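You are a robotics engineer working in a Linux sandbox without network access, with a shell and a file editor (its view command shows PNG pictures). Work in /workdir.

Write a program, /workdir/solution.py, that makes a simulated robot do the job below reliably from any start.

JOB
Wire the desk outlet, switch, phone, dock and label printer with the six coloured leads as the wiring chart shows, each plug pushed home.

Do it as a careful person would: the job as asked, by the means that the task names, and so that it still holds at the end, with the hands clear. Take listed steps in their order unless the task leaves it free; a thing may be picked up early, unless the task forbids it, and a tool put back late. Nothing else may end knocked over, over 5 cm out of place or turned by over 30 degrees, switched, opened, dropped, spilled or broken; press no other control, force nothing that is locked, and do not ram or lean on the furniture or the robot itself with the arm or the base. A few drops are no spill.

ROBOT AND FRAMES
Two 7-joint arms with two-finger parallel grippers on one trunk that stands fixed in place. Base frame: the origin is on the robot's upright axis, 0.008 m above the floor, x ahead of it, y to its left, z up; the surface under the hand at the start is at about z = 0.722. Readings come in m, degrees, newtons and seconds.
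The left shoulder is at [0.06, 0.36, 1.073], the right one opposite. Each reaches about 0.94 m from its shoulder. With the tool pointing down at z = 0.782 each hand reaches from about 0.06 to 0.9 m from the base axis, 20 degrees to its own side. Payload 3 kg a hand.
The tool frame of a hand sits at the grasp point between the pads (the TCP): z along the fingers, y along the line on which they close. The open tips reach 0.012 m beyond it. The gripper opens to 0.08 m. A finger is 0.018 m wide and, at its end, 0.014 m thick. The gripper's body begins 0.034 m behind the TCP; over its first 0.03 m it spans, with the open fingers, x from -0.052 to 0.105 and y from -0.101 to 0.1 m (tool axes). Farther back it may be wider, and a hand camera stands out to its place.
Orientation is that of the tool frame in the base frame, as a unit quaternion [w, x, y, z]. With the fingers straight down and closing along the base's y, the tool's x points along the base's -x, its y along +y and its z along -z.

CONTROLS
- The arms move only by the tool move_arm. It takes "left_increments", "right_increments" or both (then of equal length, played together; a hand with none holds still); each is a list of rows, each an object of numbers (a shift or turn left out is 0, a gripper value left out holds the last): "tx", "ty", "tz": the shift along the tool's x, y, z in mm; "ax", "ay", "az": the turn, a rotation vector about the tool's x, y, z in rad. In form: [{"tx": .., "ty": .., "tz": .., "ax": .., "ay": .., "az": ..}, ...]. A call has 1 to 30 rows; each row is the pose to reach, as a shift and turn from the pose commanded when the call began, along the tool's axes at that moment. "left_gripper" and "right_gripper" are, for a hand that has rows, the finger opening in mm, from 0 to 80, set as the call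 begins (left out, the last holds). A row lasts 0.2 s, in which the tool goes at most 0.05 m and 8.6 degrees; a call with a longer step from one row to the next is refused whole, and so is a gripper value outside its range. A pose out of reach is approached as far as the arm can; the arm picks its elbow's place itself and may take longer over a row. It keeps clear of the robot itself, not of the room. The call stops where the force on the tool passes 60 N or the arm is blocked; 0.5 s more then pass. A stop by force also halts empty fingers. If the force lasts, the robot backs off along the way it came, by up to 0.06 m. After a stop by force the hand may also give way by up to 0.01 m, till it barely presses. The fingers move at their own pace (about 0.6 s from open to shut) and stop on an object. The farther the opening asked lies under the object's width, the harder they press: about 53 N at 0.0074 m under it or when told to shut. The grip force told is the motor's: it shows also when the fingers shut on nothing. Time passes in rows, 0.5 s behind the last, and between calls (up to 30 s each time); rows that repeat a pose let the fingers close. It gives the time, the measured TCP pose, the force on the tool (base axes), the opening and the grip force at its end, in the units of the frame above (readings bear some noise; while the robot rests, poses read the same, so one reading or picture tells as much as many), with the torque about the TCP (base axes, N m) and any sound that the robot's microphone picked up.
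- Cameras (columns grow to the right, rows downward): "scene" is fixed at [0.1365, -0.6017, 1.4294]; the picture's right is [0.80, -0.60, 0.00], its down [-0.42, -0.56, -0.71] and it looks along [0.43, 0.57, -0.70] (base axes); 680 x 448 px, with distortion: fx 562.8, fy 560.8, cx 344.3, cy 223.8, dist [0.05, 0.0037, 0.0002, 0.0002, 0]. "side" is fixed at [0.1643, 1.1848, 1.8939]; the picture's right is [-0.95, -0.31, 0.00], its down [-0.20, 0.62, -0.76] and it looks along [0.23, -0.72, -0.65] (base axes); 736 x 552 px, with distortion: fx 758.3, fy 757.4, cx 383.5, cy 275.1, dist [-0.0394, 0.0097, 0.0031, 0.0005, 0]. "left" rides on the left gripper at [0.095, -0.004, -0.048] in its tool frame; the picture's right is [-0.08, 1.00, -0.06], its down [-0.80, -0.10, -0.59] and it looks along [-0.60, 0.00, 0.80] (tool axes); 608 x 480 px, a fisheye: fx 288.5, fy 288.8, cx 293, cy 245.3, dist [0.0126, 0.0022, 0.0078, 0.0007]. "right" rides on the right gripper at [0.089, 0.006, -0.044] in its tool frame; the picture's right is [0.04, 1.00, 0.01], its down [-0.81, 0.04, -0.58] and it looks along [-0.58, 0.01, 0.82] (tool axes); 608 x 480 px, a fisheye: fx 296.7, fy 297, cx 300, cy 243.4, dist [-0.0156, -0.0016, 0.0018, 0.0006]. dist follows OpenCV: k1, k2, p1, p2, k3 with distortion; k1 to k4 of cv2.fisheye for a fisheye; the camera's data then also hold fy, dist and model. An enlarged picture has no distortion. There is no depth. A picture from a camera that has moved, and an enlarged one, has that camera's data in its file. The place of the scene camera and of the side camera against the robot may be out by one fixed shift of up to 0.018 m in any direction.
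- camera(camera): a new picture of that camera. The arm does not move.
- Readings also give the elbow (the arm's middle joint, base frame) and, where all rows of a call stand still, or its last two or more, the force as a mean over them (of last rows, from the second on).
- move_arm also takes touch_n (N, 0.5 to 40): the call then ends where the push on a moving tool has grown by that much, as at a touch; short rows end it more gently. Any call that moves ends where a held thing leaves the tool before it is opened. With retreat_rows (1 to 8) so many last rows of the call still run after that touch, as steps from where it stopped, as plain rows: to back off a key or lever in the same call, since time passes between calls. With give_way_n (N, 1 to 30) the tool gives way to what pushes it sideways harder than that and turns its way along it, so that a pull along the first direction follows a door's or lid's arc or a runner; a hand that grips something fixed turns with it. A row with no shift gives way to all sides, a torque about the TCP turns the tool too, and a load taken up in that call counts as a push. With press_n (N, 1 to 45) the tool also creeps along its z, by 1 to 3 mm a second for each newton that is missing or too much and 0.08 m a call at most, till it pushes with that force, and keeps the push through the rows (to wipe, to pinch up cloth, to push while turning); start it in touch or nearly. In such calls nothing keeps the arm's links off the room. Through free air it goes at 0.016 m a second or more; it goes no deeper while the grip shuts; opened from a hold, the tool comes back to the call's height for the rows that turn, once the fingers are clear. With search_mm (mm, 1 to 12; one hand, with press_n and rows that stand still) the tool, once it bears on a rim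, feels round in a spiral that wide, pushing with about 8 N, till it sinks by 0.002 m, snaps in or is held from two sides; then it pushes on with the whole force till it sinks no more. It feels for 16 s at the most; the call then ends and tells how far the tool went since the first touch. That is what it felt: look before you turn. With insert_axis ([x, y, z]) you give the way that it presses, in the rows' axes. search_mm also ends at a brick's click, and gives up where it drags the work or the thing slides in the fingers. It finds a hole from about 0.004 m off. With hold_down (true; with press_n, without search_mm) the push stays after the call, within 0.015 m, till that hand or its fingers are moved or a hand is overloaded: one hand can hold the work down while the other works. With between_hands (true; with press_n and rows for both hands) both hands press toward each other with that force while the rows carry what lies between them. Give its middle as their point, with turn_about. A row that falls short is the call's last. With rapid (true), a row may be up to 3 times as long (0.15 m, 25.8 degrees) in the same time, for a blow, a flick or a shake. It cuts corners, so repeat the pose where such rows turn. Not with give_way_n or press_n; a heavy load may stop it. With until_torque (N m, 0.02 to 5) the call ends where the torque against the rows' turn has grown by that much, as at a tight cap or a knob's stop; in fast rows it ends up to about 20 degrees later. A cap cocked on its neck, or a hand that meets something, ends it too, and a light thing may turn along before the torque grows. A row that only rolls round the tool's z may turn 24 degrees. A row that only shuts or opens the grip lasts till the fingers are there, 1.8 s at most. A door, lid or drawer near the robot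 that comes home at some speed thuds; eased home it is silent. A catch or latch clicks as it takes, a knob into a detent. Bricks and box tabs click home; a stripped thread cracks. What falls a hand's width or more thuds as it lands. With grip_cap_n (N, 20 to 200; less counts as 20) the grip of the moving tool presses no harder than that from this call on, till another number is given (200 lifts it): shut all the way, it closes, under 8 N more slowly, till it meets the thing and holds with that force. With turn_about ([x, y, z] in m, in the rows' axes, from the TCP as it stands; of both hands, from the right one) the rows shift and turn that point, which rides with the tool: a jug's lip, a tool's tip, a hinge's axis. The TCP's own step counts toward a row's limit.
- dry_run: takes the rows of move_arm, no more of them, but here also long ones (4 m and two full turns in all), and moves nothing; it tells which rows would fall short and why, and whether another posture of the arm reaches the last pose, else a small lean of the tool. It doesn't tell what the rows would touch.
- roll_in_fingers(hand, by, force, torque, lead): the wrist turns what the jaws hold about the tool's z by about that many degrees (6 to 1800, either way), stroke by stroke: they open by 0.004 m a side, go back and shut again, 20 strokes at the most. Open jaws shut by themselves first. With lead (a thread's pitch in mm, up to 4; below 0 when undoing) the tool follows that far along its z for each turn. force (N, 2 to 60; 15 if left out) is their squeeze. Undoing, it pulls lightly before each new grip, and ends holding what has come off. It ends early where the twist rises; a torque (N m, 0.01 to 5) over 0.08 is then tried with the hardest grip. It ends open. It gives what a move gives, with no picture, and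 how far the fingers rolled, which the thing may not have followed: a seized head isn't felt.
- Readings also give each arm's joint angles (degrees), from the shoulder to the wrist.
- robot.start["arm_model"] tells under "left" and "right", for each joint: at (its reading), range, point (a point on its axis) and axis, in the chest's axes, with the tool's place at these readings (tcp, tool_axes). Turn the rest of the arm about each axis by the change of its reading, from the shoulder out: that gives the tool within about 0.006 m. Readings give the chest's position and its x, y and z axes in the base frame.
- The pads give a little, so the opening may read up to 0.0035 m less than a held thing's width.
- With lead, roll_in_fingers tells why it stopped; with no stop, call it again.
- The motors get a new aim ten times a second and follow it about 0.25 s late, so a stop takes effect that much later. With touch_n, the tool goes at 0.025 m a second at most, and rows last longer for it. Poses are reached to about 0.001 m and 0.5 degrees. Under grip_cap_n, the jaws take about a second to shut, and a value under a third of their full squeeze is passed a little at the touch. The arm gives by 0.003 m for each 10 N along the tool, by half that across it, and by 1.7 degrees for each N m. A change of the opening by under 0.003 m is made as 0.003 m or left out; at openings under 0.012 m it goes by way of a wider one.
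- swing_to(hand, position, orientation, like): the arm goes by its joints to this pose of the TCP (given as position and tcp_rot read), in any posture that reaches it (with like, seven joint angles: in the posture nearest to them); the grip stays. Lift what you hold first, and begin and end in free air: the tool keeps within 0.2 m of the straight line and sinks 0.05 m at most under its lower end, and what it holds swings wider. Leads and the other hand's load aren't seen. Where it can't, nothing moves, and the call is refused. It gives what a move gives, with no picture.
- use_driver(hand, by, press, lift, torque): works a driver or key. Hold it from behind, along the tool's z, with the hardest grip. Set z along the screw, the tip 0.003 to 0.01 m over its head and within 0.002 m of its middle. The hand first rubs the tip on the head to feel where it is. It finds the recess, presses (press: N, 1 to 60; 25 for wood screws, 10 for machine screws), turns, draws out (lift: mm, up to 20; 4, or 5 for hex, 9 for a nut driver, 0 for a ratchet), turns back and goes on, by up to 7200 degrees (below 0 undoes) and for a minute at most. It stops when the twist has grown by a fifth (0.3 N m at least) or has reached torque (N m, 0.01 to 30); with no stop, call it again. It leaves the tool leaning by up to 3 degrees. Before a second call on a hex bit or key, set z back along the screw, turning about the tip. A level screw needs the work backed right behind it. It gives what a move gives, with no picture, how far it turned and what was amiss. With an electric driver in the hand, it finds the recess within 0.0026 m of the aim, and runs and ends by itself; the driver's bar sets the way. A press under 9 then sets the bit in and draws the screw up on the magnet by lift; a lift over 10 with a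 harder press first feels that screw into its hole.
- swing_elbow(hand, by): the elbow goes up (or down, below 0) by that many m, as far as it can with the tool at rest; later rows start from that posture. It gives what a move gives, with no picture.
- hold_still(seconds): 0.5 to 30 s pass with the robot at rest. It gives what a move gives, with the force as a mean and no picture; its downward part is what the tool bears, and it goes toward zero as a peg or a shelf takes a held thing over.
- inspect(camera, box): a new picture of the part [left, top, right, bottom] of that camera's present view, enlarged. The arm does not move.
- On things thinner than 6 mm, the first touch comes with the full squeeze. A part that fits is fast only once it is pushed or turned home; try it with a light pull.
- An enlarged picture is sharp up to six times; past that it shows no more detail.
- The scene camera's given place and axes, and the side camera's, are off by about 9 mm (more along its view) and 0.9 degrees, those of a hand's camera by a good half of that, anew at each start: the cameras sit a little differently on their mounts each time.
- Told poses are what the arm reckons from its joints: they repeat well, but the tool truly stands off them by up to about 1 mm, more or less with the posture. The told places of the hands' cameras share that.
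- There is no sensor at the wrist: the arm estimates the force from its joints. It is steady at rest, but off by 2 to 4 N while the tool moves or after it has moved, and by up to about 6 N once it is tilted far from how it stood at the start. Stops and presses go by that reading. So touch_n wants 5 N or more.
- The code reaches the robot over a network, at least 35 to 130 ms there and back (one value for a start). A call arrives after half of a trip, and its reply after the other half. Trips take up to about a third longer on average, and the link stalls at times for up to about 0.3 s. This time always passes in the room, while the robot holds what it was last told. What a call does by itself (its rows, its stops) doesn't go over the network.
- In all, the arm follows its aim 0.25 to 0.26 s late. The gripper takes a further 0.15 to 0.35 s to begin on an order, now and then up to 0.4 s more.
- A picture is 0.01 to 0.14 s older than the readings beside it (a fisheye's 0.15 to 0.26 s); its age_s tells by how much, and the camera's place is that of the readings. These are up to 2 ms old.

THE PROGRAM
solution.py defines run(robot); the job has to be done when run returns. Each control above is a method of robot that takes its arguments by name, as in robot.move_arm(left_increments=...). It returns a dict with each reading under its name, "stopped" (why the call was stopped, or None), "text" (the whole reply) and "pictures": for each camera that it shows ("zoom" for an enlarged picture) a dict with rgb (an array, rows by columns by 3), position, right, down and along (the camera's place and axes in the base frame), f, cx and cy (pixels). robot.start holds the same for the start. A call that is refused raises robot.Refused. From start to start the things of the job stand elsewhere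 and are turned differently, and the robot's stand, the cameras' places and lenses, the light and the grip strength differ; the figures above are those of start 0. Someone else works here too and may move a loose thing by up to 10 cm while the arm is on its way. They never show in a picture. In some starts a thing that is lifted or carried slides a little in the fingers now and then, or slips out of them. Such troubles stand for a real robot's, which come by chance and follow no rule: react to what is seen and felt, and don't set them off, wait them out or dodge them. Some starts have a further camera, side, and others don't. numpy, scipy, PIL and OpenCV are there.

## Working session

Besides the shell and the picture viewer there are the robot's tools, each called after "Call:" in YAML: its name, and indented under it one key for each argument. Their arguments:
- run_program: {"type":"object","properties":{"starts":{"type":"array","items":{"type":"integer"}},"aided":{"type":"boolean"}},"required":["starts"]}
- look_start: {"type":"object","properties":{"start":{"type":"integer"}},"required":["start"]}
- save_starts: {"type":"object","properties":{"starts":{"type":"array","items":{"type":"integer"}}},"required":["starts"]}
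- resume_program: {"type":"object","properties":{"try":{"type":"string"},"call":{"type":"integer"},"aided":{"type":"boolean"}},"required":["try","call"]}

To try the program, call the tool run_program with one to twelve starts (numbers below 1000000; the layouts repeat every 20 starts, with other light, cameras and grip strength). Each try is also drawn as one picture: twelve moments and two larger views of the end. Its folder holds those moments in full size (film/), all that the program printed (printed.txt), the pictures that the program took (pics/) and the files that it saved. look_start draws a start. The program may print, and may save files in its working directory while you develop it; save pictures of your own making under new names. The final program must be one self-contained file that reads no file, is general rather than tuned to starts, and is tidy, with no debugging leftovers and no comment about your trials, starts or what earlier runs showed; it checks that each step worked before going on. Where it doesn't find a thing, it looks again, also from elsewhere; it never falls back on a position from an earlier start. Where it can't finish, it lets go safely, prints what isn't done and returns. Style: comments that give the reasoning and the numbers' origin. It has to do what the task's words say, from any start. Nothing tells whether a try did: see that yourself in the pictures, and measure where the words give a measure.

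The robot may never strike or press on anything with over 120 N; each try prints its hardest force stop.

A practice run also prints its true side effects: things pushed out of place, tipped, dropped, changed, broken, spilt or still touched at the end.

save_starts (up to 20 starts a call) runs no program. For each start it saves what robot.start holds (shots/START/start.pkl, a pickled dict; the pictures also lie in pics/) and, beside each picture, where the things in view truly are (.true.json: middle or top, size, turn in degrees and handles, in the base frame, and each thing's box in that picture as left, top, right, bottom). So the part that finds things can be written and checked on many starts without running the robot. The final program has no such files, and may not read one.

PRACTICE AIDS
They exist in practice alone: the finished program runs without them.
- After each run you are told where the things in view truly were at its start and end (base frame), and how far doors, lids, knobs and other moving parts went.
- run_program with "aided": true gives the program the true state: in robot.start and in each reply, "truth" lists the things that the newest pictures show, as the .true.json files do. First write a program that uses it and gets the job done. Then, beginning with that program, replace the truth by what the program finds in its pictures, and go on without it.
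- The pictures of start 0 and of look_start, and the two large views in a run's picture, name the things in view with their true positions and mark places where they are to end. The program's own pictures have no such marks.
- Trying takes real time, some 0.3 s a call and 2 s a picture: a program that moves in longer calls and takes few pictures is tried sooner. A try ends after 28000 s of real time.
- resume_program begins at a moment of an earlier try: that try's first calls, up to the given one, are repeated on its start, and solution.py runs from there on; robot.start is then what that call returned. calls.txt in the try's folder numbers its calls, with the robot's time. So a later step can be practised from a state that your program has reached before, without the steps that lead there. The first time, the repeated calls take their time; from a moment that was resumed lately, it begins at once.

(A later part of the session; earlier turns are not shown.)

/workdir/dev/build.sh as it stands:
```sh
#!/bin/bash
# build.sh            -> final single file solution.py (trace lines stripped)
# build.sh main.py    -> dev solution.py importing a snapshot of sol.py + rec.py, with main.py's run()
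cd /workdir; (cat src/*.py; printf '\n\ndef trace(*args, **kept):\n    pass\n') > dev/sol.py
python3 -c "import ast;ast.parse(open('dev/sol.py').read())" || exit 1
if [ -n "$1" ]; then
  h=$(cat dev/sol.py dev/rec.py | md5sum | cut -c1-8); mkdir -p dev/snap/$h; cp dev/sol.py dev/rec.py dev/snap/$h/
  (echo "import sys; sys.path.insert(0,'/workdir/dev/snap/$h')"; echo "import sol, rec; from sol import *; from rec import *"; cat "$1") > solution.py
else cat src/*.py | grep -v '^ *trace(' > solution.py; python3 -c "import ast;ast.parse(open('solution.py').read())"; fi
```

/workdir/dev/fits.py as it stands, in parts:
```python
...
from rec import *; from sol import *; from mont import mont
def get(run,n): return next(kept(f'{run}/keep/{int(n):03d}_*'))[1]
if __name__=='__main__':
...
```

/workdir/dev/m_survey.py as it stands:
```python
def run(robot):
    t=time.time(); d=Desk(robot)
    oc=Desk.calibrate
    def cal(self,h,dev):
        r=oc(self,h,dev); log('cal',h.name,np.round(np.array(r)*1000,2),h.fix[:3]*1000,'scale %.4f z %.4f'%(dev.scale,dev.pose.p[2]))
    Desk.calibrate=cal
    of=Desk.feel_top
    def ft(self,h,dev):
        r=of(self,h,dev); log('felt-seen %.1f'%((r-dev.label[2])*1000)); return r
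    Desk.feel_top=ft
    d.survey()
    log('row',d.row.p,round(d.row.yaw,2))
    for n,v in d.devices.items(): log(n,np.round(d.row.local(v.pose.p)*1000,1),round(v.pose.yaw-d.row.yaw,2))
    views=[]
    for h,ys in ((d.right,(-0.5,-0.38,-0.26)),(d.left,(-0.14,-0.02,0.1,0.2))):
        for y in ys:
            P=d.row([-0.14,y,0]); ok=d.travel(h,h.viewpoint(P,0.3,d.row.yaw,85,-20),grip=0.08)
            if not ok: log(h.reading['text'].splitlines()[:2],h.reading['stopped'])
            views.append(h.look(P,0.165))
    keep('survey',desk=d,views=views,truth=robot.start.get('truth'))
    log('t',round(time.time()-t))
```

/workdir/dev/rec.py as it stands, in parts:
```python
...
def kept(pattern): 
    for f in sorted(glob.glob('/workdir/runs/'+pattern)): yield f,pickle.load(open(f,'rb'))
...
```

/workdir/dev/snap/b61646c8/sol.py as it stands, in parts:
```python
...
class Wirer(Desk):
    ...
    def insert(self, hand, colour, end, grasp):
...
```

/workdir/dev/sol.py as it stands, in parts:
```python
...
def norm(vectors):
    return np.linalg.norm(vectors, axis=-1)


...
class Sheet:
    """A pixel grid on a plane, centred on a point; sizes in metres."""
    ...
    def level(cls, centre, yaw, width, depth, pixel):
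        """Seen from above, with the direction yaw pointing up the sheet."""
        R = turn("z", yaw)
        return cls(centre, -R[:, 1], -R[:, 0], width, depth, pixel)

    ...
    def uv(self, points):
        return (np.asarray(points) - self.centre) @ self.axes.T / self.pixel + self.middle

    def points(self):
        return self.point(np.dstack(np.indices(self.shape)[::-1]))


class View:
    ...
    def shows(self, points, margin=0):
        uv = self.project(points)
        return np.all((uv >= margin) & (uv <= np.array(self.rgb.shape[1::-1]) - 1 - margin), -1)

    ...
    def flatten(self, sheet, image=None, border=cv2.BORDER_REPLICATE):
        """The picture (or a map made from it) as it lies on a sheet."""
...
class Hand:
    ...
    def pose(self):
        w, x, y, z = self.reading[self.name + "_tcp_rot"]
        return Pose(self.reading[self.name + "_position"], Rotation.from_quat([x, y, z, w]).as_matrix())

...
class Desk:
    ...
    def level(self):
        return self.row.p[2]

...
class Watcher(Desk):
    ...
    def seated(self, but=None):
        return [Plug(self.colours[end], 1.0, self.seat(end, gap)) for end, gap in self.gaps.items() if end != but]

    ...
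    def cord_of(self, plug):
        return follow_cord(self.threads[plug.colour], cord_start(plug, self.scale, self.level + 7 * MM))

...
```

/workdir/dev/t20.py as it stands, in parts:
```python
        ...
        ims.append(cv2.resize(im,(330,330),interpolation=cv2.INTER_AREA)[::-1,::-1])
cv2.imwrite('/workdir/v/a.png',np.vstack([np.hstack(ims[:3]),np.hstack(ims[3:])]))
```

```bash
cd /workdir && cat src/d_plugs.py; cat dev/rec.py; cat dev/m_exp2.py dev/m_all.py; cat dev/ed.py
```

```text
# ------------------------------------------------------------------ the plugs

# In mm at scale 1, from calibrated close views: width, height and corner radius of the body, and
# length, width and height of the nose. A plug's frame lies in the middle of its
# body, x toward the nose and z up.
Shape = namedtuple("Shape", "width height corner nose nose_width nose_height")
SHAPES = {"net": Shape(15.4, 13.4, 1.3, 12.5, 11.7, 8.1), "usb": Shape(17.3, 10.6, 1.3, 9.0, 12.0, 4.5),
          "power": Shape(12.4, 11.6, 3.0, 9.0, 5.5, 5.5), "audio": Shape(11.4, 10.4, 3.0, 13.3, 3.5, 3.5)}
BODY, BOOT, CORD = 26.6, 8.6, 4.0


def ramp(values, zero, one):
    return np.clip((values - zero) / (one - zero), 0, 1)


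@lru_cache(maxsize=8)
def likeness(view, pixel):
    """For each lead's colour, a map from 0 to 1 of how much a picture looks like it."""
    rgb = blur(view.rgb.astype(np.float32), 0.8) + 4
    light = rgb.mean(2)
    # Most of any picture is desk or hand, both grey: the median tint is the camera's cast.
    rgb /= np.median((rgb / light[..., None])[::4, ::4].reshape(-1, 3), 0)
    hue, saturation = hue_and_saturation(rgb)
    vivid = ramp(saturation, 0.22, 0.45)
    # Between the fingers, where the view is closest, a plug's glossy top mirrors them and looks dull.
    tinted = ramp(saturation, 0.08, 0.22) if pixel < 0.15 * MM else vivid
    maps = {colour: tinted * ramp(abs(wrap(hue - middle)), 36, 24) for colour, middle in HUES.items()}
    # Black and white are judged against the desk round about, as the arms cast wide shadows.
    small = cv2.resize(light, None, fx=pixel / (2 * MM), fy=pixel / (2 * MM), interpolation=cv2.INTER_AREA)
    desk = cv2.resize(cv2.medianBlur(np.clip(small, 0, 255).astype(np.uint8), 23).astype(np.float32), light.shape[::-1])
    maps["black"] = (1 - vivid) * ramp(light / desk, 0.7, 0.5)
    maps["white"] = (1 - vivid) * ramp(light / desk, 1.02, 1.12)
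    # A white cord may be no lighter than the desk, but it is lighter than its own shaded flanks.
    disk = cv2.getStructuringElement(cv2.MORPH_ELLIPSE, (int(6 * MM / pixel) | 1,) * 2)
    ridge = ramp(light / cv2.morphologyEx(light, cv2.MORPH_OPEN, disk), 1.04, 1.1)
    maps["white cord"] = (1 - vivid) * ridge * ramp(light / np.maximum(desk, 0.6 * np.median(desk)), 0.85, 0.95)
    maps["black cord"] = (1 - vivid) * ramp(light / desk, 0.55, 0.4)
    return maps


def rounded_pixel(view, point):
    """A pixel's size in steps of 1.4, so that the maps made for one point serve for others."""
    return 2 ** (round(2 * np.log2(view.pixel_at(point))) / 2)


def likeness_at(view, point):
    return likeness(view, rounded_pixel(view, point))


def plug_kernels(shape, pixel):
    """Filters for a plug seen from above, by heading: body and boot alike, their flanks and the nose not."""
    reach = int(34 / pixel)
    v, u = np.mgrid[-reach:reach + 1, -reach:reach + 1] * pixel
    for angle in range(-180, 180, 6):
        x, y = np.tensordot(turn("z", -angle)[:2, :2], [-v, -u], 1)
        side, behind = abs(y) - shape.width / 2, -x - BODY / 2
        zones = ((1.0, (abs(x) < BODY / 2 - 1) & (side < -1)),
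                 (0.5, (behind > 0) & (behind < BOOT + 5) & (abs(y) < CORD / 2)),
                 (-0.6, (abs(x) < BODY / 2) & (side > 2) & (side < 6)),
                 (-0.5, (behind > 3) & (behind < BOOT + 5) & (abs(y) > 4.5) & (abs(y) < 9)),
                 (-0.6, (x > BODY / 2 + 2) & (x < BODY / 2 + 9) & (abs(y) < 3)))
        yield angle, sum(weight * zone / zone.sum() for weight, zone in zones).astype(np.float32) / 1.5


def spot_plugs(view, sheet, colour, scale):
    """Likely plugs of a colour on a level sheet, as (score, pose), the best first."""
    seen = view.flatten(sheet, likeness_at(view, sheet.centre)[colour], cv2.BORDER_CONSTANT)
    angles, kernels = zip(*plug_kernels(SHAPES[LEADS[colour]], sheet.pixel / MM / scale))
    scores = np.array([cv2.filter2D(seen, -1, kernel) for kernel in kernels])
    best = scores.max(0) * view.shows(sheet.points(), 20 * MM / view.pixel_at(sheet.centre))
    peaks = (best > 0.42) & (best == cv2.dilate(best, np.ones((int(19 * MM / sheet.pixel),) * 2)))
    yaws = heading(-sheet.axes[1]) + np.array(angles)[scores.argmax(0)]
    found = [(best[v, u], Pose(sheet.point((u, v)), turn("z", yaws[v, u]))) for v, u in zip(*np.nonzero(peaks))]
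    return sorted(found, key=lambda plug: -plug[0])


def rounded_box(size, radius):
    """Points on the corners of a box with round edges."""
    steps = np.array([step for step in itertools.product(range(5), repeat=3) if sum(step) == 4], float)
    corner = np.array(size) / 2 - radius + radius * unit(steps)
    return np.concatenate([corner * signs for signs in itertools.product((-1, 1), repeat=3)])


@lru_cache(maxsize=None)
def plug_parts(colour, scale):
    """Points whose convex hulls are a plug's body, nose, boot and the first bit of its cord."""
    shape, angles = SHAPES[LEADS[colour]], np.radians(np.arange(0, 360, 20))

    def section(x, width, height):
        if width == height:
            return np.c_[np.full(len(angles), x), np.cos(angles) * width / 2, np.sin(angles) * width / 2]
        return np.array([[x, y * width / 2, z * height / 2] for y in (-1, 1) for z in (-1, 1)])

    tip, size = BODY / 2 + shape.nose, np.array([shape.nose_width, shape.nose_height])
    # The last 2 mm of a nose taper; the boot is a cone from 7.3 to 5.2 mm across.
    parts = ([rounded_box((BODY, shape.width, shape.height), shape.corner)],
             [section(BODY / 2, *size), section(tip - 2, *size), section(tip, *(size - 1.8))],
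             [section(-BODY / 2, 7.3, 7.3), section(-BODY / 2 - BOOT, 5.2, 5.2)],
             [section(-BODY / 2 - BOOT, CORD, CORD), section(-BODY / 2 - BOOT - 20, 2 * CORD, 2 * CORD) - 2 * UP])
    return [np.concatenate(part) * scale * MM for part in parts]


def inside_hull(points, corners):
    """How far, in pixels, points lie inside the convex hull of the corners."""
    lines = ConvexHull(corners).equations
    return -(points @ lines[:, :2].T + lines[:, 2]).max(1)


def outline(view, parts, pose, spacing, nose=True):
    """Points along the plug's outline in a view, in its own frame; outward normals; which are on the nose."""
    eye, pixel = pose.local(view.pose.p), view.pixel_at(pose.p)
    pictured, found = [view.project(pose(part)) for part in parts], []
    for index, covers in enumerate(((2, 3), (0,), (0, 3))):
        ring = ConvexHull(pictured[index]).vertices
        ring = np.r_[ring, ring[0]]
        way = np.r_[0, np.cumsum(norm(np.diff(pictured[index][ring], axis=0)))] * pixel
        stations = np.arange(0, way[-1], spacing)
        points = np.array([np.interp(stations, way, values) for values in parts[index][ring].T]).T
        along = np.diff(parts[index][ring], axis=0)[np.searchsorted(way, stations, "right") - 1]
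        uv, shows = view.project(pose(points)), np.full(len(points), nose or index != 1)
        for other in covers:
            shows &= inside_hull(uv, pictured[other]) * pixel < -0.3 * MM
        found.append(np.c_[points, unit(np.cross(along, points - eye)), np.full(len(points), index == 1)][shows])
    found = np.concatenate(found)
    return found[:, :3], found[:, 3:6], found[:, 6] > 0


def edge_evidence(view, colour, points, normals, metal, band, reach):
    """From 0 to 1, how much the picture looks like the plug's rim at steps of band / 2 along the normals."""
    image = edge_layers(view, colour, rounded_pixel(view, points[0]), band)
    along = unit(np.cross(normals, points - view.pose.p))
    lines = points[:, None] + normals[:, None] * np.arange(-reach - 4, reach + 5)[:, None] * band / 2
    strip = np.mean([cv2.remap(image, view.project(lines + along[:, None] * k * 0.4 * MM).astype(np.float32), None,
                               cv2.INTER_LINEAR, borderMode=cv2.BORDER_REPLICATE) for k in (-1, 0, 1)], 0)
    step = norm(strip[:, 3:-5, :3] - strip[:, 5:-3, :3])
    # Weak and strong edges count nearly alike, down to the level of the grain.
    edge = step / (ndimage.maximum_filter1d(step, 7) + 0.04)
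    inner, outer = strip[:, :-8, 3], strip[:, 8:, 3]
    alike = np.where(metal[:, None], 1 - inner, (1 + inner - outer) / 2 * (0.5 + 0.5 * inner))
    # White and black differ so little from desk and fingers that mostly their edges have to tell.
    by_colour = 0.9 if colour in HUES else 0.5
    return edge * (1 - by_colour + by_colour * alike)


@lru_cache(maxsize=12)
def edge_layers(view, colour, pixel, band):
    layers = blur(np.dstack([view.rgb.astype(np.float32), likeness(view, pixel)[colour]]), max(0.4 * band / pixel, 0.5))
    layers[..., :3] = np.log(layers[..., :3] + 12)
    return layers


def fit_plug(views, colour, scale, guess, spread, floor=-np.inf, bands=(2.4, 1.5, 1.0, 0.7), nose=True):
    """The pose whose outline lies best on the edges in the views, and how well, from 0 to 1.

    A cloud of poses round the guess (spread: mm and degrees along its axes) is drawn again and
    again round its best members, while the edges are sought in ever narrower bands (mm)."""
    parts, dice, pose = plug_parts(colour, scale), np.random.default_rng(0), guess
    spread = np.r_[np.array(spread[:3]) * MM, np.radians(spread[3:])]
    reach, half = 12, parts[0].max(0)
    for band in np.array(bands) * MM:
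        tables, slopes = [], []
        for view in views:
            points, normals, metal = outline(view, parts, pose, 2 * bands[-1] * MM, nose)
            tables.append(edge_evidence(view, colour, pose(points), normals @ pose.R.T, metal, band, reach))
            slopes.append(np.c_[normals, np.cross(points, normals)] / (band / 2))
        table, slopes, so_far = np.concatenate(tables).astype(np.float32), np.concatenate(slopes), guess.twist_to(pose)

        def match(twists):
            columns = (twists @ slopes.T + reach).astype(np.float32)
            return cv2.remap(table, columns, np.indices(columns.shape, np.float32)[1], cv2.INTER_LINEAR).mean(1)

        middle, root = np.zeros(6), np.diag(spread * np.sqrt(band / MM / bands[0]))
        for _ in range(8):
            twists = middle + dice.standard_normal((500, 6)) @ root.T
            upward = pose.R[2] + np.cross(pose.R[2], twists[:, 3:])
            sunk = floor - (pose(twists[:, :3])[:, 2] - abs(upward) @ half)
            strayed = norm((so_far + twists) / spread)
            merit = match(twists) - 0.03 * np.maximum(sunk / MM - 1.5, 0) - 0.004 * strayed ** 2
            best = twists[np.argsort(merit)[-30:]]
            root = np.linalg.cholesky(0.8 * (best - middle).T @ (best - middle) / len(best) + 0.2 * root @ root.T)
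            middle = best.mean(0)
        pose = pose.nudged(middle)
    return float(match(middle[None])[0]), pose


Plug = namedtuple("Plug", "colour score pose")
# In three views real plugs fit with 0.6 to 0.8, bends of cord and clutter with 0.4 at most.
GOOD_FIT = 0.5
# In one view from afar, uncovered plugs fit with 0.58 and more, other things seldom with 0.5.
SURE_GUESS = 0.56


def settle_roll(views, colour, scale, pose):
    """A plug's pose with its roll judged view by view. Between views the arm errs by up to 2 mm,
    which hides whether a plug lies flat or on its side; single views favour the truth by about 0.1."""
    options = []
    for roll, doubt in ((0, 0.0), (90, 0.04)):
        guess = pose @ Pose(R=turn("x", roll))
        scores, poses = zip(*(fit_plug([view], colour, scale, guess, (2, 2, 2, 12, 3, 3)) for view in views))
        more = np.degrees(np.median([guess.twist_to(fitted)[3] for fitted in poses]))
        options.append((np.mean(scores) - doubt, roll + more))
    return pose @ Pose(R=turn("x", max(options)[1]))


def find_plugs(views, sheet, colours, scale, floor):
    """The plugs that the first view shows on a sheet near the desk, fitted in all the views."""
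    plugs, eye = [], views[0].pose.p
    for colour in colours:
        for likely, guess in spot_plugs(views[0], sheet, colour, scale)[:4]:
            if likely < 0.52:
                break
            fits = []
            for height in (7 * MM, 18 * MM, 29 * MM):
                place = eye + (guess.p - eye) * (floor + height - eye[2]) / (guess.p[2] - eye[2])
                showing = [view for view in views if view.shows(place, 20)]
                fits.append(fit_plug(showing, colour, scale, Pose(place, guess.R), (3, 3, 5, 25, 10, 10), floor))
                if fits[-1][0] > 0.66:
                    break
            score, pose = max(fits, key=lambda fit: fit[0])
            if score > GOOD_FIT and all(norm(pose.p - other.pose.p) > 9 * MM for other in plugs):
                plugs.append(Plug(colour, score, settle_roll(showing, colour, scale, pose)))
    return plugs


def guess_plugs(view, sheet, colour, scale):
    """What may be plugs on a sheet, by one view."""
    fits = [fit_plug([view], colour, scale, guess, (3, 3, 0.1, 15, 3, 10), bands=(2.4, 1.5, 1.0))
            for likely, guess in spot_plugs(view, sheet, colour, scale)[:7] if likely > 0.52]
    return [Plug(colour, score, pose) for score, pose in fits if score > 0.45]


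def box_points(low, high, spacing):
    axes = [np.linspace(a, b, int((b - a) / spacing) + 2) for a, b in zip(low, high)]
    return np.stack(np.meshgrid(*axes), -1).reshape(-1, 3)


def plug_points(plug, scale, margin=0.0):
    """Points that fill a plug's body, and others that fill its nose."""
    shape = SHAPES[LEADS[plug.colour]]
    body, nose = np.array([BODY, shape.width, shape.height]) / 2 + margin, np.array(shape[3:6]) / 2 + margin
    return [plug.pose((box_points(-half, half, 2.0) + [middle, 0, 0]) * scale * MM)
            for half, middle in ((body, 0), (nose, (BODY + shape.nose) / 2))]


def carve_cords(views, sheet, plugs, scale, floor):
    """By colour, the points over a sheet where two views show a cord, and the rest at least a plug hiding it."""
    layers = np.array([sheet.points() + UP * (floor + height * MM - sheet.centre[2]) for height in range(2, 46, 2)])
    grid, looks = np.concatenate(layers), dict.fromkeys(LEADS, 0)
    pixels = {view: view.project(grid).astype(np.float32) for view in views}
    for view, colour in itertools.product(views, LEADS):
        maps = likeness_at(view, sheet.centre)
        votes = np.where(maps.get(colour + " cord", maps[colour]) > 0.8, 1, -9).astype(np.float32)
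        for plug in plugs:
            # A body looks like its own cord, and a metal nose like a white or a black one.
            body, nose = plug_parts(plug.colour, scale * 1.08)[:2]
            for part, mistakable in ((body, plug.colour == colour), (nose, colour not in HUES)):
                hull = cv2.convexHull(view.project(plug.pose(part)).astype(np.int32))
                hidden = cv2.fillConvexPoly(np.zeros(votes.shape, np.uint8), hull, 1) > 0
                votes[hidden] = 0 if mistakable else np.maximum(votes[hidden], 0)
        looks[colour] += cv2.remap(votes, pixels[view], None, cv2.INTER_NEAREST)
    cords = {}
    for colour in LEADS:
        # Glints and shadows leave only crumbs; 15 mm of a cord fill some 70 points.
        pieces, _ = ndimage.label((looks[colour] >= 2).reshape(layers.shape[:3]), np.ones((3, 3, 3)))
        cords[colour] = layers[(pieces > 0) & (np.bincount(pieces.ravel())[pieces] > 70)]
    return cords


def cord_points(view, sheet, colour):
    maps = likeness_at(view, sheet.centre)
    return sheet.points()[view.flatten(sheet, maps.get(colour + " cord", maps[colour]), cv2.BORDER_CONSTANT) > 0.6]


def cord_start(plug, scale, height=None):
    """The pose, pointing along the cord, where that leaves a plug's boot, or at a height under there."""
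    start = plug.pose @ Pose([-(BODY / 2 + BOOT + 2) * scale * MM, 0, 0], turn("z", 180))
    return start.shifted(UP * (height - start.p[2])) if height else start


def follow_cord(points, start):
    """Poses 4 mm apart along a cord, from a pose whose x points along it."""
    way = [start]
    # A whole cord takes some 80 steps.
    while len(way) < 86:
        x, y, z = way[-1].local(points).T
        # Keeping the direction finds the way through crossings and across hidden stretches.
        for fan in (0.35, 0.8):
            onward = (x > 2 * MM) & (x < 25 * MM) & (np.hypot(y, z / 1.5) < 2.5 * MM + fan * x)
            if onward.sum() >= 5:
                break
        else:
            break
        spot = points[onward & (x < np.sort(x[onward])[4] + 4 * MM)].mean(0)
        ahead = unit(1.5 * way[-1].ahead + unit(spot - way[-1].p))
        way.append(Pose(spot, turn("z", heading(ahead)) @ turn("y", -np.degrees(np.arcsin(ahead[2])))))
    return way
import sys, sol, pickle, os, cv2, numpy as np, copyreg, time, glob, functools
np.set_printoptions(precision=4,suppress=True,linewidth=170)
def _mkview(d,png,p,R):
    v=sol.View(dict(d,rgb=cv2.imdecode(png,1))); v.pose=sol.Pose(p,R); return v
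def _redview(v):
    if not hasattr(v,'png'): v.png=cv2.imencode('.png',v.rgb)[1]
    return _mkview,({k:x for k,x in v.shot.items() if k!='rgb'},v.png,v.pose.p,v.pose.R)
copyreg.pickle(sol.View,_redview)
_devs={}
def _mkdev(name,pose,scale):
    import copy
    if name not in _devs: _devs[name]=sol.Device(name)
    d=object.__new__(sol.Device); d.__dict__.update(_devs[name].__dict__); d.pose,d.scale=pose,scale; return d
copyreg.pickle(sol.Device,lambda d:(_mkdev,(d.name,d.pose,d.scale)))
def _state(o): return {k:v for k,v in o.__dict__.items() if k not in('robot','lens','reading','views','sides')}
sol.Hand.__getstate__=_state; sol.Desk.__getstate__=_state
_n=[0]
def keep(tag,**kw):
    os.makedirs('keep',exist_ok=True); _n[0]+=1
    pickle.dump(kw,open(f'keep/{_n[0]:03d}_{tag}.pkl','wb')); return _n[0]
def kept(pattern): 
    for f in sorted(glob.glob('/workdir/runs/'+pattern)): yield f,pickle.load(open(f,'rb'))
sys.tracebacklimit=6
def log(*a):
    with open('log.txt','a') as f: print(*a,file=f)
def ypr(p,frame=None):
    R=p.R if frame is None else frame.R.T@p.R
    return np.round(sol.Rotation.from_matrix(R).as_euler('ZYX',degrees=True),1)
def draw_fit(v,colour,scale,pose,crop=0.035,size=240,label='',nose=True,spacing=0.0014):
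    P=sol.outline(v,sol.plug_parts(colour,scale),pose,spacing,nose)[0]
    c=v.project(pose.p); k=size/2/(crop/v.pixel_at(pose.p))
    M=np.array([[-k,0,size/2+k*c[0]],[0,-k,size/2+k*c[1]]])
    im=cv2.warpAffine(v.rgb[...,::-1].copy(),M,(size,size),flags=cv2.INTER_LINEAR)
    im=np.clip(im*(200/max(np.percentile(im,98),1)),0,255).astype(np.uint8)
    for u in v.project(pose(P)): cv2.circle(im,np.rint((M@np.r_[u,1])*16).astype(int),14,(255,0,255),-1,cv2.LINE_AA,4)
    cv2.putText(im,label,(2,12),0,0.42,(0,255,255),1)
    return im
_t0=time.time(); ROBOT=[None]; NCALL=[0]
def _fmt(a):
    if isinstance(a,np.ndarray): return '['+' '.join('%.1f'%v for v in a.ravel())+']'
    if isinstance(a,tuple) and a and isinstance(a[0],float): return _fmt(np.array(a))
    if isinstance(a,float): return '%.2f'%a
    return str(a)
_gaps=[]
def trace(tag,*a,**k):
    extra=''
    if tag=='gap': _gaps.extend(a); return
    if tag=='measure': a=(*a,*_gaps); _gaps.clear()
    if k: extra='#%d'%keep(tag,**k)
    if tag=='plan':
        g=k['grasp']; extra+=' ypr'+_fmt(ypr(k['plug'].pose,k['desk'].row))
        if g: H=sol.as_gripped(g.pose,sol.upright(k['plug'],1)[0]); G=H.inverse(); extra+=(' SIDLE%.0f'%(g.pose.local(g.entry.p)[1]*1000) if g.entry else '')+' cost %.1f crowd %.1f lean %.0f grip%s open %.0f stance%s'%(g.cost,g.crowding,np.degrees(np.arcsin(G.R[0,2])),_fmt(G.p*1000),g.opening*1000,_fmt(ypr(g.pose@H,k['desk'].row)))
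        else: extra+=' NO GRASP'
    if tag in('scan','study'): extra+=' '+' '.join('%s%.2f%s'%(p.colour[:3],p.score,np.rint(k['desk'].row.local(p.pose.p)*1000).astype(int).tolist()) for p in k['plugs']).replace(', ',',')
    log('%d|%ds'%(NCALL[0],time.time()-_t0),tag,*map(_fmt,a),extra)
class Counted:
    def __init__(s,r): s.r=r
    def __getattr__(s,n):
        f=getattr(s.r,n)
        if n in('start','Refused'): return f
        def g(**k):
            NCALL[0]+=1; r=f(**k); t=r.get('text','')
            odd=[l for l in t.splitlines() if not l.startswith(('time_s','left_','right_','chest','heard: snap','picture')) and l.strip() and 'allow a turn' not in l]
            if n=='move_arm':
                h='left' if 'left_increments' in k else 'right'
                with open('moves.txt','a') as o: print(NCALL[0],h,len(k[h+'_increments']),{a:b for a,b in k.items() if 'incr' not in a and 'axis' not in a},r[h+'_position'],r[h+'_ft_force'],r[h+'_opening'],r[h+'_grip_force'],r[h+'_joint angles'],odd,file=o)
            return r
        return g
def pic(path,fix=np.zeros(6)):
    import json
    d=json.load(open(path[:-4]+'.json')); d['rgb']=cv2.imread(path)[...,::-1].copy(); return sol.View(d,fix)

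class Enough(Exception): pass
def restore(robot,run,call,results=99):
    import re
    n=[int(m[1]) for l in open(f'/workdir/runs/{run}/log.txt') for m in [re.search(r'#(\d+)',l)] if m and int(l.split('|')[0])<=call and l.split()[1] not in('pinch',)][-1]
    w=next(kept(f'{run}/keep/{n:03d}_*'))[1]['desk']; R=Counted(robot); NCALL[0]=call
    new=sol.Wirer(R)
    for h,o in zip(new.hands,w.hands): h.fix=o.fix
    for k,v in w.__dict__.items():
        if k not in('left','right','hands','active'): setattr(new,k,v)
    for d in new.devices.values(): d.seen_by=None
    count=[0]
    def tr(tag,*a,**k):
        trace(tag,*a,**k); count[0]+=tag=='RESULT'
        if count[0]>=results: raise sol.Stuck('enough')
    sol.trace=tr
    return new

def setup(robot,name):
    """A Wirer for experiments from a resumed moment: surveys once, then loads the pickle."""
    sol.trace=trace
    w=sol.Wirer(Counted(robot)); f=f'/workdir/dev/state_{name}.pkl'
    if os.path.exists(f):
        o=pickle.load(open(f,'rb'))
        for h,g in zip(w.hands,o.hands): h.fix=g.fix
        for k,v in o.__dict__.items():
            if k not in('left','right','hands','active','attempts'): setattr(w,k,v)
    else:
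        w.survey()
        for d in w.devices.values(): w.measure(w.nearer_hand(d.pose.p),d)
        pickle.dump(w,open(f,'wb'))
    for d in w.devices.values(): d.seen_by=None; d.backed_at=d.pose
    return w
def run(robot):
    w=setup(robot,'200'); w.attempts=iter(range(12))
    w.wire(); w.stand_clear()
    print('home',sum(map(w.is_home,w.colours)))
def run(robot):
    sol.trace=rec.trace
    sol.run(Counted(robot))
def sub(f,old,new,n=1):
    p='/workdir/src/'+f; s=open(p).read()
    assert s.count(old)==n,(f,s.count(old),old[:80])
    open(p,'w').write(s.replace(old,new))
def between(f,start,end,new):
    p='/workdir/src/'+f; s=open(p).read()
    assert s.count(start)==1,(f,s.count(start),start)
    i=s.index(start); j=s.index(end,i+1) if end else len(s)
    open(p,'w').write(s[:i]+new+s[j:])
```

```bash
cd /workdir && cat src/m_survey.py | sed -n 1,176p; ls runs | tail -12; ls runs/035_start237 runs/035_start237/film
```

```text
# ------------------------------------------------------------------ getting to know the desk

# The kit's scale, the desk's height and an uncalibrated camera each change how large a print looks.
UNSURE_SIZES = np.arange(0.88, 1.17, 0.02)


class Desk:
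    """The hands and what they have found out about the desk."""

    def __init__(self, robot):
        self.robot = robot
        reading = robot.hold_still(seconds=0.5)
        self.left, self.right = self.hands = [Hand(robot, name, reading) for name in ("left", "right")]
        self.devices = {name: Device(name) for name in MODELS}
        # The desk's height as the job states it serves until it has been measured.
        self.row, self.scale, self.wiring, self.active = Pose([0, 0, 0.722]), 1.0, None, self.left

    @property
    def level(self):
        return self.row.p[2]

    def survey(self):
        self.find_switch()
        self.calibrate(self.left, self.devices["SWITCH"])
        self.take_row()
        self.read_wiring()
        for name in ("OUTLET", "PHONE"):
            self.locate(self.left, self.devices[name])
        self.calibrate(self.right, self.devices["DOCK"])
        self.locate(self.right, self.devices["PRINTER"])
        # The line through the outer screwed-down devices gives the row's direction to 0.1 degrees.
        axes = turn("z", heading(self.devices["OUTLET"].pose.p - self.devices["DOCK"].pose.p) - 90)
        self.row = Pose(self.row.p, axes)
        self.scale = (self.devices["SWITCH"].scale + self.devices["DOCK"].scale) / 2
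        for device in self.devices.values():
            device.scale = self.scale
            if not device.model.loose:
                device.pose = Pose(device.pose.p, axes)

    def take_row(self):
        """The screwed-down switch gives the frame of the row, in which the others are sought."""
        switch = self.devices["SWITCH"]
        self.row, self.scale = switch.pose, switch.scale
        for device in self.devices.values():
            device.scale = self.scale
            device.pose = Pose(self.row([0, device.model.place * MM, 0]), self.row.R)

    def find_switch(self):
        """The switch is the one large blue thing; its print confirms it."""
        switch = self.devices["SWITCH"]
        sheet = Sheet.level([0.65, 0, self.level + switch.model.height * MM], 0, 1.4, 0.8, 3 * MM)
        for place in (None, (0.42, 0.2, 1.08), (0.35, 0.35, 1.05), (0.45, 0.13, 1.0)):
            for hand in self.hands:
                if place:
                    hand.move(Pose(np.multiply(place, [1, hand.side, 1]), tool_axes(0)), rest=3)
                top = hand.glance().flatten(sheet, border=cv2.BORDER_CONSTANT) + 3
                hue, saturation = hue_and_saturation(top / np.median(top[top.sum(2) > 60], 0))
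                blue = (abs(wrap(hue - HUES["blue"])) < 30) & (saturation > 0.3)
                _, place_on_sheet = peak_of(blur(blue.astype(np.float32), 8))
                spot = sheet.point(place_on_sheet)
                switch.pose = Pose(spot - [0.02, 0, switch.model.height * MM])
                if switch.search(hand.look(spot, 0.11), 0.05, 36, UNSURE_SIZES):
                    return self.take_row()
        raise Stuck("the switch was not found")

    def park(self, hand):
        """Take a hand up and out of the other's way, and there undo any twist of its arm."""
        goal = Pose([0.47, 0.55 * hand.side, 1.0], tool_axes(0))
        if self.rise(hand):
            there = norm(hand.aim.p - goal.p) < 0.02 or hand.move(goal, rest=1)
            if (hand.twisted or not there) and not hand.tugged:
                hand.swing(goal)

    def raised(self, pose):
        """High enough for the fingers to pass over the printer's lid, which is 0.10 m high."""
        return pose.shifted(UP * max(self.level + 0.135 - pose.p[2], 0))

    def rise(self, hand):
        """Lift a hand out from among the leads; True once it is over the devices.

        A taut loop of cord can cling to the fingers, and drops off as they give way to its pull.
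        An arm with a joint at its end gains only some 5 mm a call."""
        for _ in range(25):
            if hand.tugged:
                hand.move(hand.aim.shifted(0.03 * unit(hand.force * [1, 1, 0.3])), step=5 * MM, touch_n=15)
            if hand.aim.p[2] > self.level + 0.125 or hand.move(self.raised(hand.aim), step=0.01, touch_n=8):
                return True
        return False

    def travel(self, hand, goal, grip):
        """Move an empty hand by a way that passes over the devices, and feel its way down from there."""
        self.park(self.left if hand is self.right else self.right)
        if hand.twisted:
            self.park(hand)
        if not self.rise(hand):
            raise Stuck(f"the {hand.name} hand is caught")
        self.active, over = hand, self.raised(goal)
        # A wide turn of the wrist goes by way of its middle, not round the back.
        way = [Pose(hand.aim.p, tool_axes(0))] if abs(wrap(hand.aim.yaw - over.yaw)) > 120 else []
        if over.p[2] < goal.p[2] + 0.01:
            return hand.move(*way, goal, rest=3, grip=grip)
        return hand.move(*way, over, grip=grip) and hand.move(goal, step=5 * MM, rest=3, touch_n=10)

    def spot(self, hand, device, sizes=(1.0,)):
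        """Find a device by its top, from one side after the other; gives the picture."""
        for yaw, elevation in ((0, 62), (25, 55), (-25, 55), (0, 45)):
            self.travel(hand, hand.viewpoint(device.label, 0.26, self.row.yaw + yaw, elevation, 0), grip=0.08)
            if device.search(hand.look(device.label, 0.17), 0.11, 54, sizes):
                view = hand.look(device.label, 0.08)
                if device.search(view, 0.01, 3, sizes):
                    return view
        raise Stuck(f"the {device.name.lower()} was not found")

    def locate(self, hand, device):
        device.fit([device.sight(self.spot(hand, device), device.top)], "xyt")

    def calibrate(self, hand, device):
        if not any(self.try_calibration(hand, device) for _ in range(3)):
            raise Stuck(f"the {hand.name} camera could not be calibrated")

    def try_calibration(self, hand, device):
        """The camera sits some 5 mm off its told place. Views of one fixed print, with the wrist
        turned about all three axes, give that error, and then the desk's height and the scale."""
        self.spot(hand, device, UNSURE_SIZES)
        views = []
        for distance, yaw, elevation, lean, roll in (
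                (0.25, 0, 60, 0, 0), (0.2, 60, 55, 0, 0), (0.22, 0, 55, 0, 24), (0.2, -60, 55, 0, 0),
                (0.22, 0, 55, 0, -24), (0.22, 0, 70, -18, 0), (0.2, 0, 38, 24, 0), (0.18, 28, 38, 8, 0),
                (0.18, -28, 38, 8, 0), (0.17, 0, 42, 0, 0)):
            hand.move(hand.viewpoint(device.label, distance, device.pose.yaw + yaw, elevation, lean, roll), rest=4)
            views.append(hand.look(device.at(8, 0, 45), 0.08))
        height, sizes = None, UNSURE_SIZES
        for _ in range(2):
            views = [View(view.shot, hand.fix) for view in views]
            sightings = [device.sight(view, device.top) for view in views if device.search(view, 0.02, 3, sizes)]
            if sum(len(marks) > 2 for _, _, marks in sightings) < 7:
                return False
            fix, miss = fit_mount(sightings, height)
            trace("mount", hand.name, fix * np.repeat([1000, 57.3], 3), miss / MM, len(sightings))
            if miss > MM:
                return False
            hand.fix = fix
            device.fit([(View(view.shot, fix), face, marks) for view, face, marks in sightings], "xyzts")
            height, sizes = height or self.feel_top(hand, device), (1.0,)
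            if height is None:
                return False
        low = [View(view.shot, hand.fix) for view in views[-4:]]
        sightings = [device.sight(view, face) for view in low for face in (device.top, device.front)]
        return device.fit(sightings, "xyzts") < MM

    def feel_top(self, hand, device):
        """The height of a device's top, by a light touch of the shut fingers on its print."""
        # Turned to the right, the gripper's body stays off the taller neighbour on that side.
        for lean in np.radians([0, 8, 16, 24]):
            tips = TIPS * np.cos(lean) + 6.5 * MM * np.sin(lean)
            on_top = Pose(device.label + tips * UP, tool_axes(device.pose.yaw - 30, np.degrees(lean)))
            if hand.stretch(on_top) < 0.69:
                break
        hand.move(on_top.shifted(0.05 * UP), step=0.02, grip=NEARLY_SHUT, rest=4)
        free = (hand.move(on_top.shifted(9 * MM * UP), step=5 * MM, rest=2, touch_n=7)
                and hand.move(on_top.shifted(-10 * MM * UP), step=MM, touch_n=7, loaded=True))
        height = hand.pose.p[2] - tips
        hand.move(on_top.shifted(0.05 * UP), rest=3)
        return None if free else height

    def read_wiring(self):
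        axes = self.row.R @ turn("y", 25) @ [[0, 0, 1], [-1, 0, 0], [0, -1, 0]]
        plane = Pose(self.row([0.215, -0.155, 0.252]), axes)
        for hand, yaw, elevation in ((self.left, -10, 14), (self.left, 0, 22), (self.right, 10, 14)):
            self.travel(hand, hand.viewpoint(plane.p, 0.42, self.row.yaw + yaw, elevation, 30), grip=0.08)
            self.wiring = read_chart(hand.look(plane.p, 0.31), plane)
            if self.wiring:
                return
        raise Stuck("the wiring chart could not be read")
031_start219
032_start200
033_start200
034_start200
035_start220
035_start223
035_start224
035_start229
035_start232
035_start236
035_start237
035_start238
runs/035_start237:
calls.txt
film
film.png
keep
log.txt
moves.txt
pics
printed.txt
solution.py

runs/035_start237/film:
00_0s.png
01_49s.png
02_137s.png
03_221s.png
04_368s.png
05_593s.png
06_918s.png
07_1136s.png
08_1407s.png
09_1735s.png
10_2367s.png
11_2734s.png
```

```bash
cd /workdir && awk -F'|' '$1>=120 && $1<=215' runs/035_start237/log.txt | cut -c1-330; echo ...; tail -12 runs/035_start237/log.txt | cut -c1-260
```

```text
124|172s measure PRINTER right [3.8 -479.5 0.4] -0.10 0 0.19 [-5.9 0.1 0.2] #6
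131|190s scan #7 yel0.80[-191,22,7] yel0.74[-129,39,7] blu0.79[-136,-153,7] blu0.74[-105,-224,7] red0.77[-126,-432,7] red0.72[-150,-494,7] gre0.73[-50,-46,7] gre0.66[-53,-106,6] gre0.52[-142,-28,7] bla0.83[-137,92,7] bla0.78[-140,113,7] bla0.47[-138,288,7] whi0.81[-125,-348,7] whi0.78[-113,-276,7] whi0.47[-285,-263,7]
131|190s CHOSE yellow ('OUTLET', 0) 
135|200s measure OUTLET left [0.0 155.0 -0.1] 0.07 0 0.12 [-1.9 -0.4 0.5] 1 0.23 [-2.2 -0.5 1.0] #8
141|212s study #9 yel0.77[-191,22,7] yel0.60[-128,39,7] bla0.58[-137,90,8]
141|212s plan yellow ('OUTLET', 0) left [-190.9 22.0 6.6] False #10 ypr[-63.2 0.4 4.8] cost 1.0 crowd 0.0 lean 0 grip[-3.0 0.6 7.2] open 28 stance[-63.2 0.4 4.8]
144|220s hover 0.84 [0.9 0.1 -0.1] #11
146|224s gripped 13.90 15.15 [-1.5 0.3 -1.9] 
150|258s fits 0.69 [0.5 0.0 0.5 -4.6 -0.0 -0.1] 0.70 [1.1 -0.0 0.2 -4.7 -0.5 -0.2] 
150|258s held 0.69 #12
150|258s mouth [0.0 -0.3 0.3] 
154|272s push 10 [-9.0 0.1 0.1] [-1.1 2.5 -2.1] 0 
157|285s search 20 [-6.2 0.7 0.8] [-2.7 0.3 -0.9] 0 
158|290s push 28 [-1.0 0.4 0.8] [-4.8 0.8 -0.4] 1 
161|298s rock 25 [-0.7 0.3 0.3] [-13.4 -0.1 1.1] 1 
168|309s measure OUTLET left [-0.0 155.0 -0.4] 0.08 0 0.84 [-0.3 0.6 -0.6] 1 0.22 [-2.1 -0.2 0.6] #13
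168|309s RESULT yellow ('OUTLET', 0) True 
175|326s scan #14 yel0.56[-144,280,7] blu0.80[-136,-152,7] blu0.74[-105,-224,7] red0.75[-126,-432,7] red0.72[-150,-494,7] gre0.69[-50,-46,8] gre0.61[-54,-107,7] gre0.46[-113,-35,7] bla0.76[-136,96,7] bla0.74[-139,113,7] bla0.49[-268,-263,7] whi0.80[-112,-276,7] whi0.79[-125,-348,7] whi0.48[-287,-265,7]
175|326s CHOSE black ('SWITCH', 0) 
180|337s measure SWITCH left [-0.1 -0.1 0.3] -0.05 1 0.14 [-1.9 -0.5 0.2] 2 0.20 [5.4 -0.4 0.3] 0 0.20 [-1.7 -0.7 -0.1] #15
186|347s study #16 bla0.64[-136,96,6]
186|348s plan black ('SWITCH', 0) left [-136.1 96.1 6.3] True #17 ypr[-6.0 -0.4 -3.4] cost 6.4 crowd 2.9 lean 15 grip[-10.0 -0.5 9.1] open 20 stance[-6.0 -0.4 -3.4]
186|348s RESULT black ('SWITCH', 0) False 
186|348s CHOSE black ('OUTLET', 1) 
192|363s study #18 bla0.63[-136,96,6]
192|365s plan black ('OUTLET', 1) left [-136.1 95.9 5.8] True #19 ypr[-6.1 0.4 -1.8] cost 6.3 crowd 3.1 lean 8 grip[-10.0 -0.3 10.3] open 24 stance[-6.1 0.4 -1.8]
192|365s RESULT black ('OUTLET', 1) False 
192|365s CHOSE white ('PRINTER', 0) 
198|375s measure PRINTER right [3.8 -479.4 0.6] -0.12 0 0.18 [-5.5 -0.4 -0.1] #20
204|384s study #21 whi0.74[-112,-278,5] whi0.80[-124,-347,5]
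204|384s plan white ('PRINTER', 0) right [-124.4 -347.5 5.2] False #22 ypr[1.4 0.7 -2.0] cost 1.1 crowd 0.0 lean 22 grip[-3.0 -0.4 10.0] open 29 stance[1.4 0.7 -2.0]
207|390s hover 0.56 [1.0 0.1 -0.1] #23
209|393s gripped 15.80 17.02 [-1.4 -0.4 1.6] 
213|417s fits 0.68 [0.2 0.5 0.0 1.7 -0.4 0.0] 0.66 [-0.0 0.4 -0.4 1.5 -2.9 -0.2] 
213|417s held 0.68 #24
213|417s mouth [0.0 -0.1 -0.6] 
...
1160|2957s scan #168 
1167|2967s scan #169 
1175|2979s scan #170 
1182|2988s scan #171 
1189|2998s scan #172 
1196|3009s scan #173 
1203|3018s scan #174 
1211|3029s scan #175 
1218|3038s scan #176 
1225|3048s scan #177 
1232|3059s scan #178 
1239|3069s scan #179 
```

```bash
cd /workdir && cat > dev/scanpic.py <<'E'
import sys; sys.path.insert(0,'/workdir/dev')
from rec import *
from sol import *
run=sys.argv[1]; ims=[]
for n in sys.argv[2:]:
    f,k=next(kept(f'{run}/keep/{int(n):03d}_*')); d=k['desk']
    sh=Sheet.level(d.row([-0.13,-0.12,0.007]),d.row.yaw,0.96,0.40,0.0008); out=np.zeros(sh.shape+(3,),np.float32)
    P=sh.points(); dist=np.array([norm(P-m)+10*~v.shows(P) for v,m in zip(k['views'],k['middles'])]); best=dist.argmin(0)
    for i,v in enumerate(k['views']): out[best==i]=v.flatten(sh,border=cv2.BORDER_CONSTANT)[best==i]
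    im=np.clip(out*200/np.percentile(out,95),0,255).astype(np.uint8)[...,::-1].copy()
    for p in k['plugs']:
        cv2.putText(im,'%s%.2f'%(p.colour[:3],p.score),tuple(sh.uv(p.pose.p).astype(int)),0,0.4,(255,0,255),1)
    for p in d.seated():
        for s in d.cord_of(p): cv2.circle(im,tuple(sh.uv(s.p).astype(int)),1,(255,0,255),-1)
    for y in np.arange(-0.5,0.4,0.1): cv2.putText(im,'|%.1f'%y,tuple(sh.uv(d.row([-0.32,y,0.007])).astype(int)),0,0.4,(0,255,255),1)
    ims.append(im)
cv2.imwrite('/workdir/v/a.png',np.vstack(ims))
E
dev/build.sh dev/m_all.py; python3 dev/scanpic.py 035_start237 7 14 179 2>&1 | tail -3
```

```text
(no output)
```

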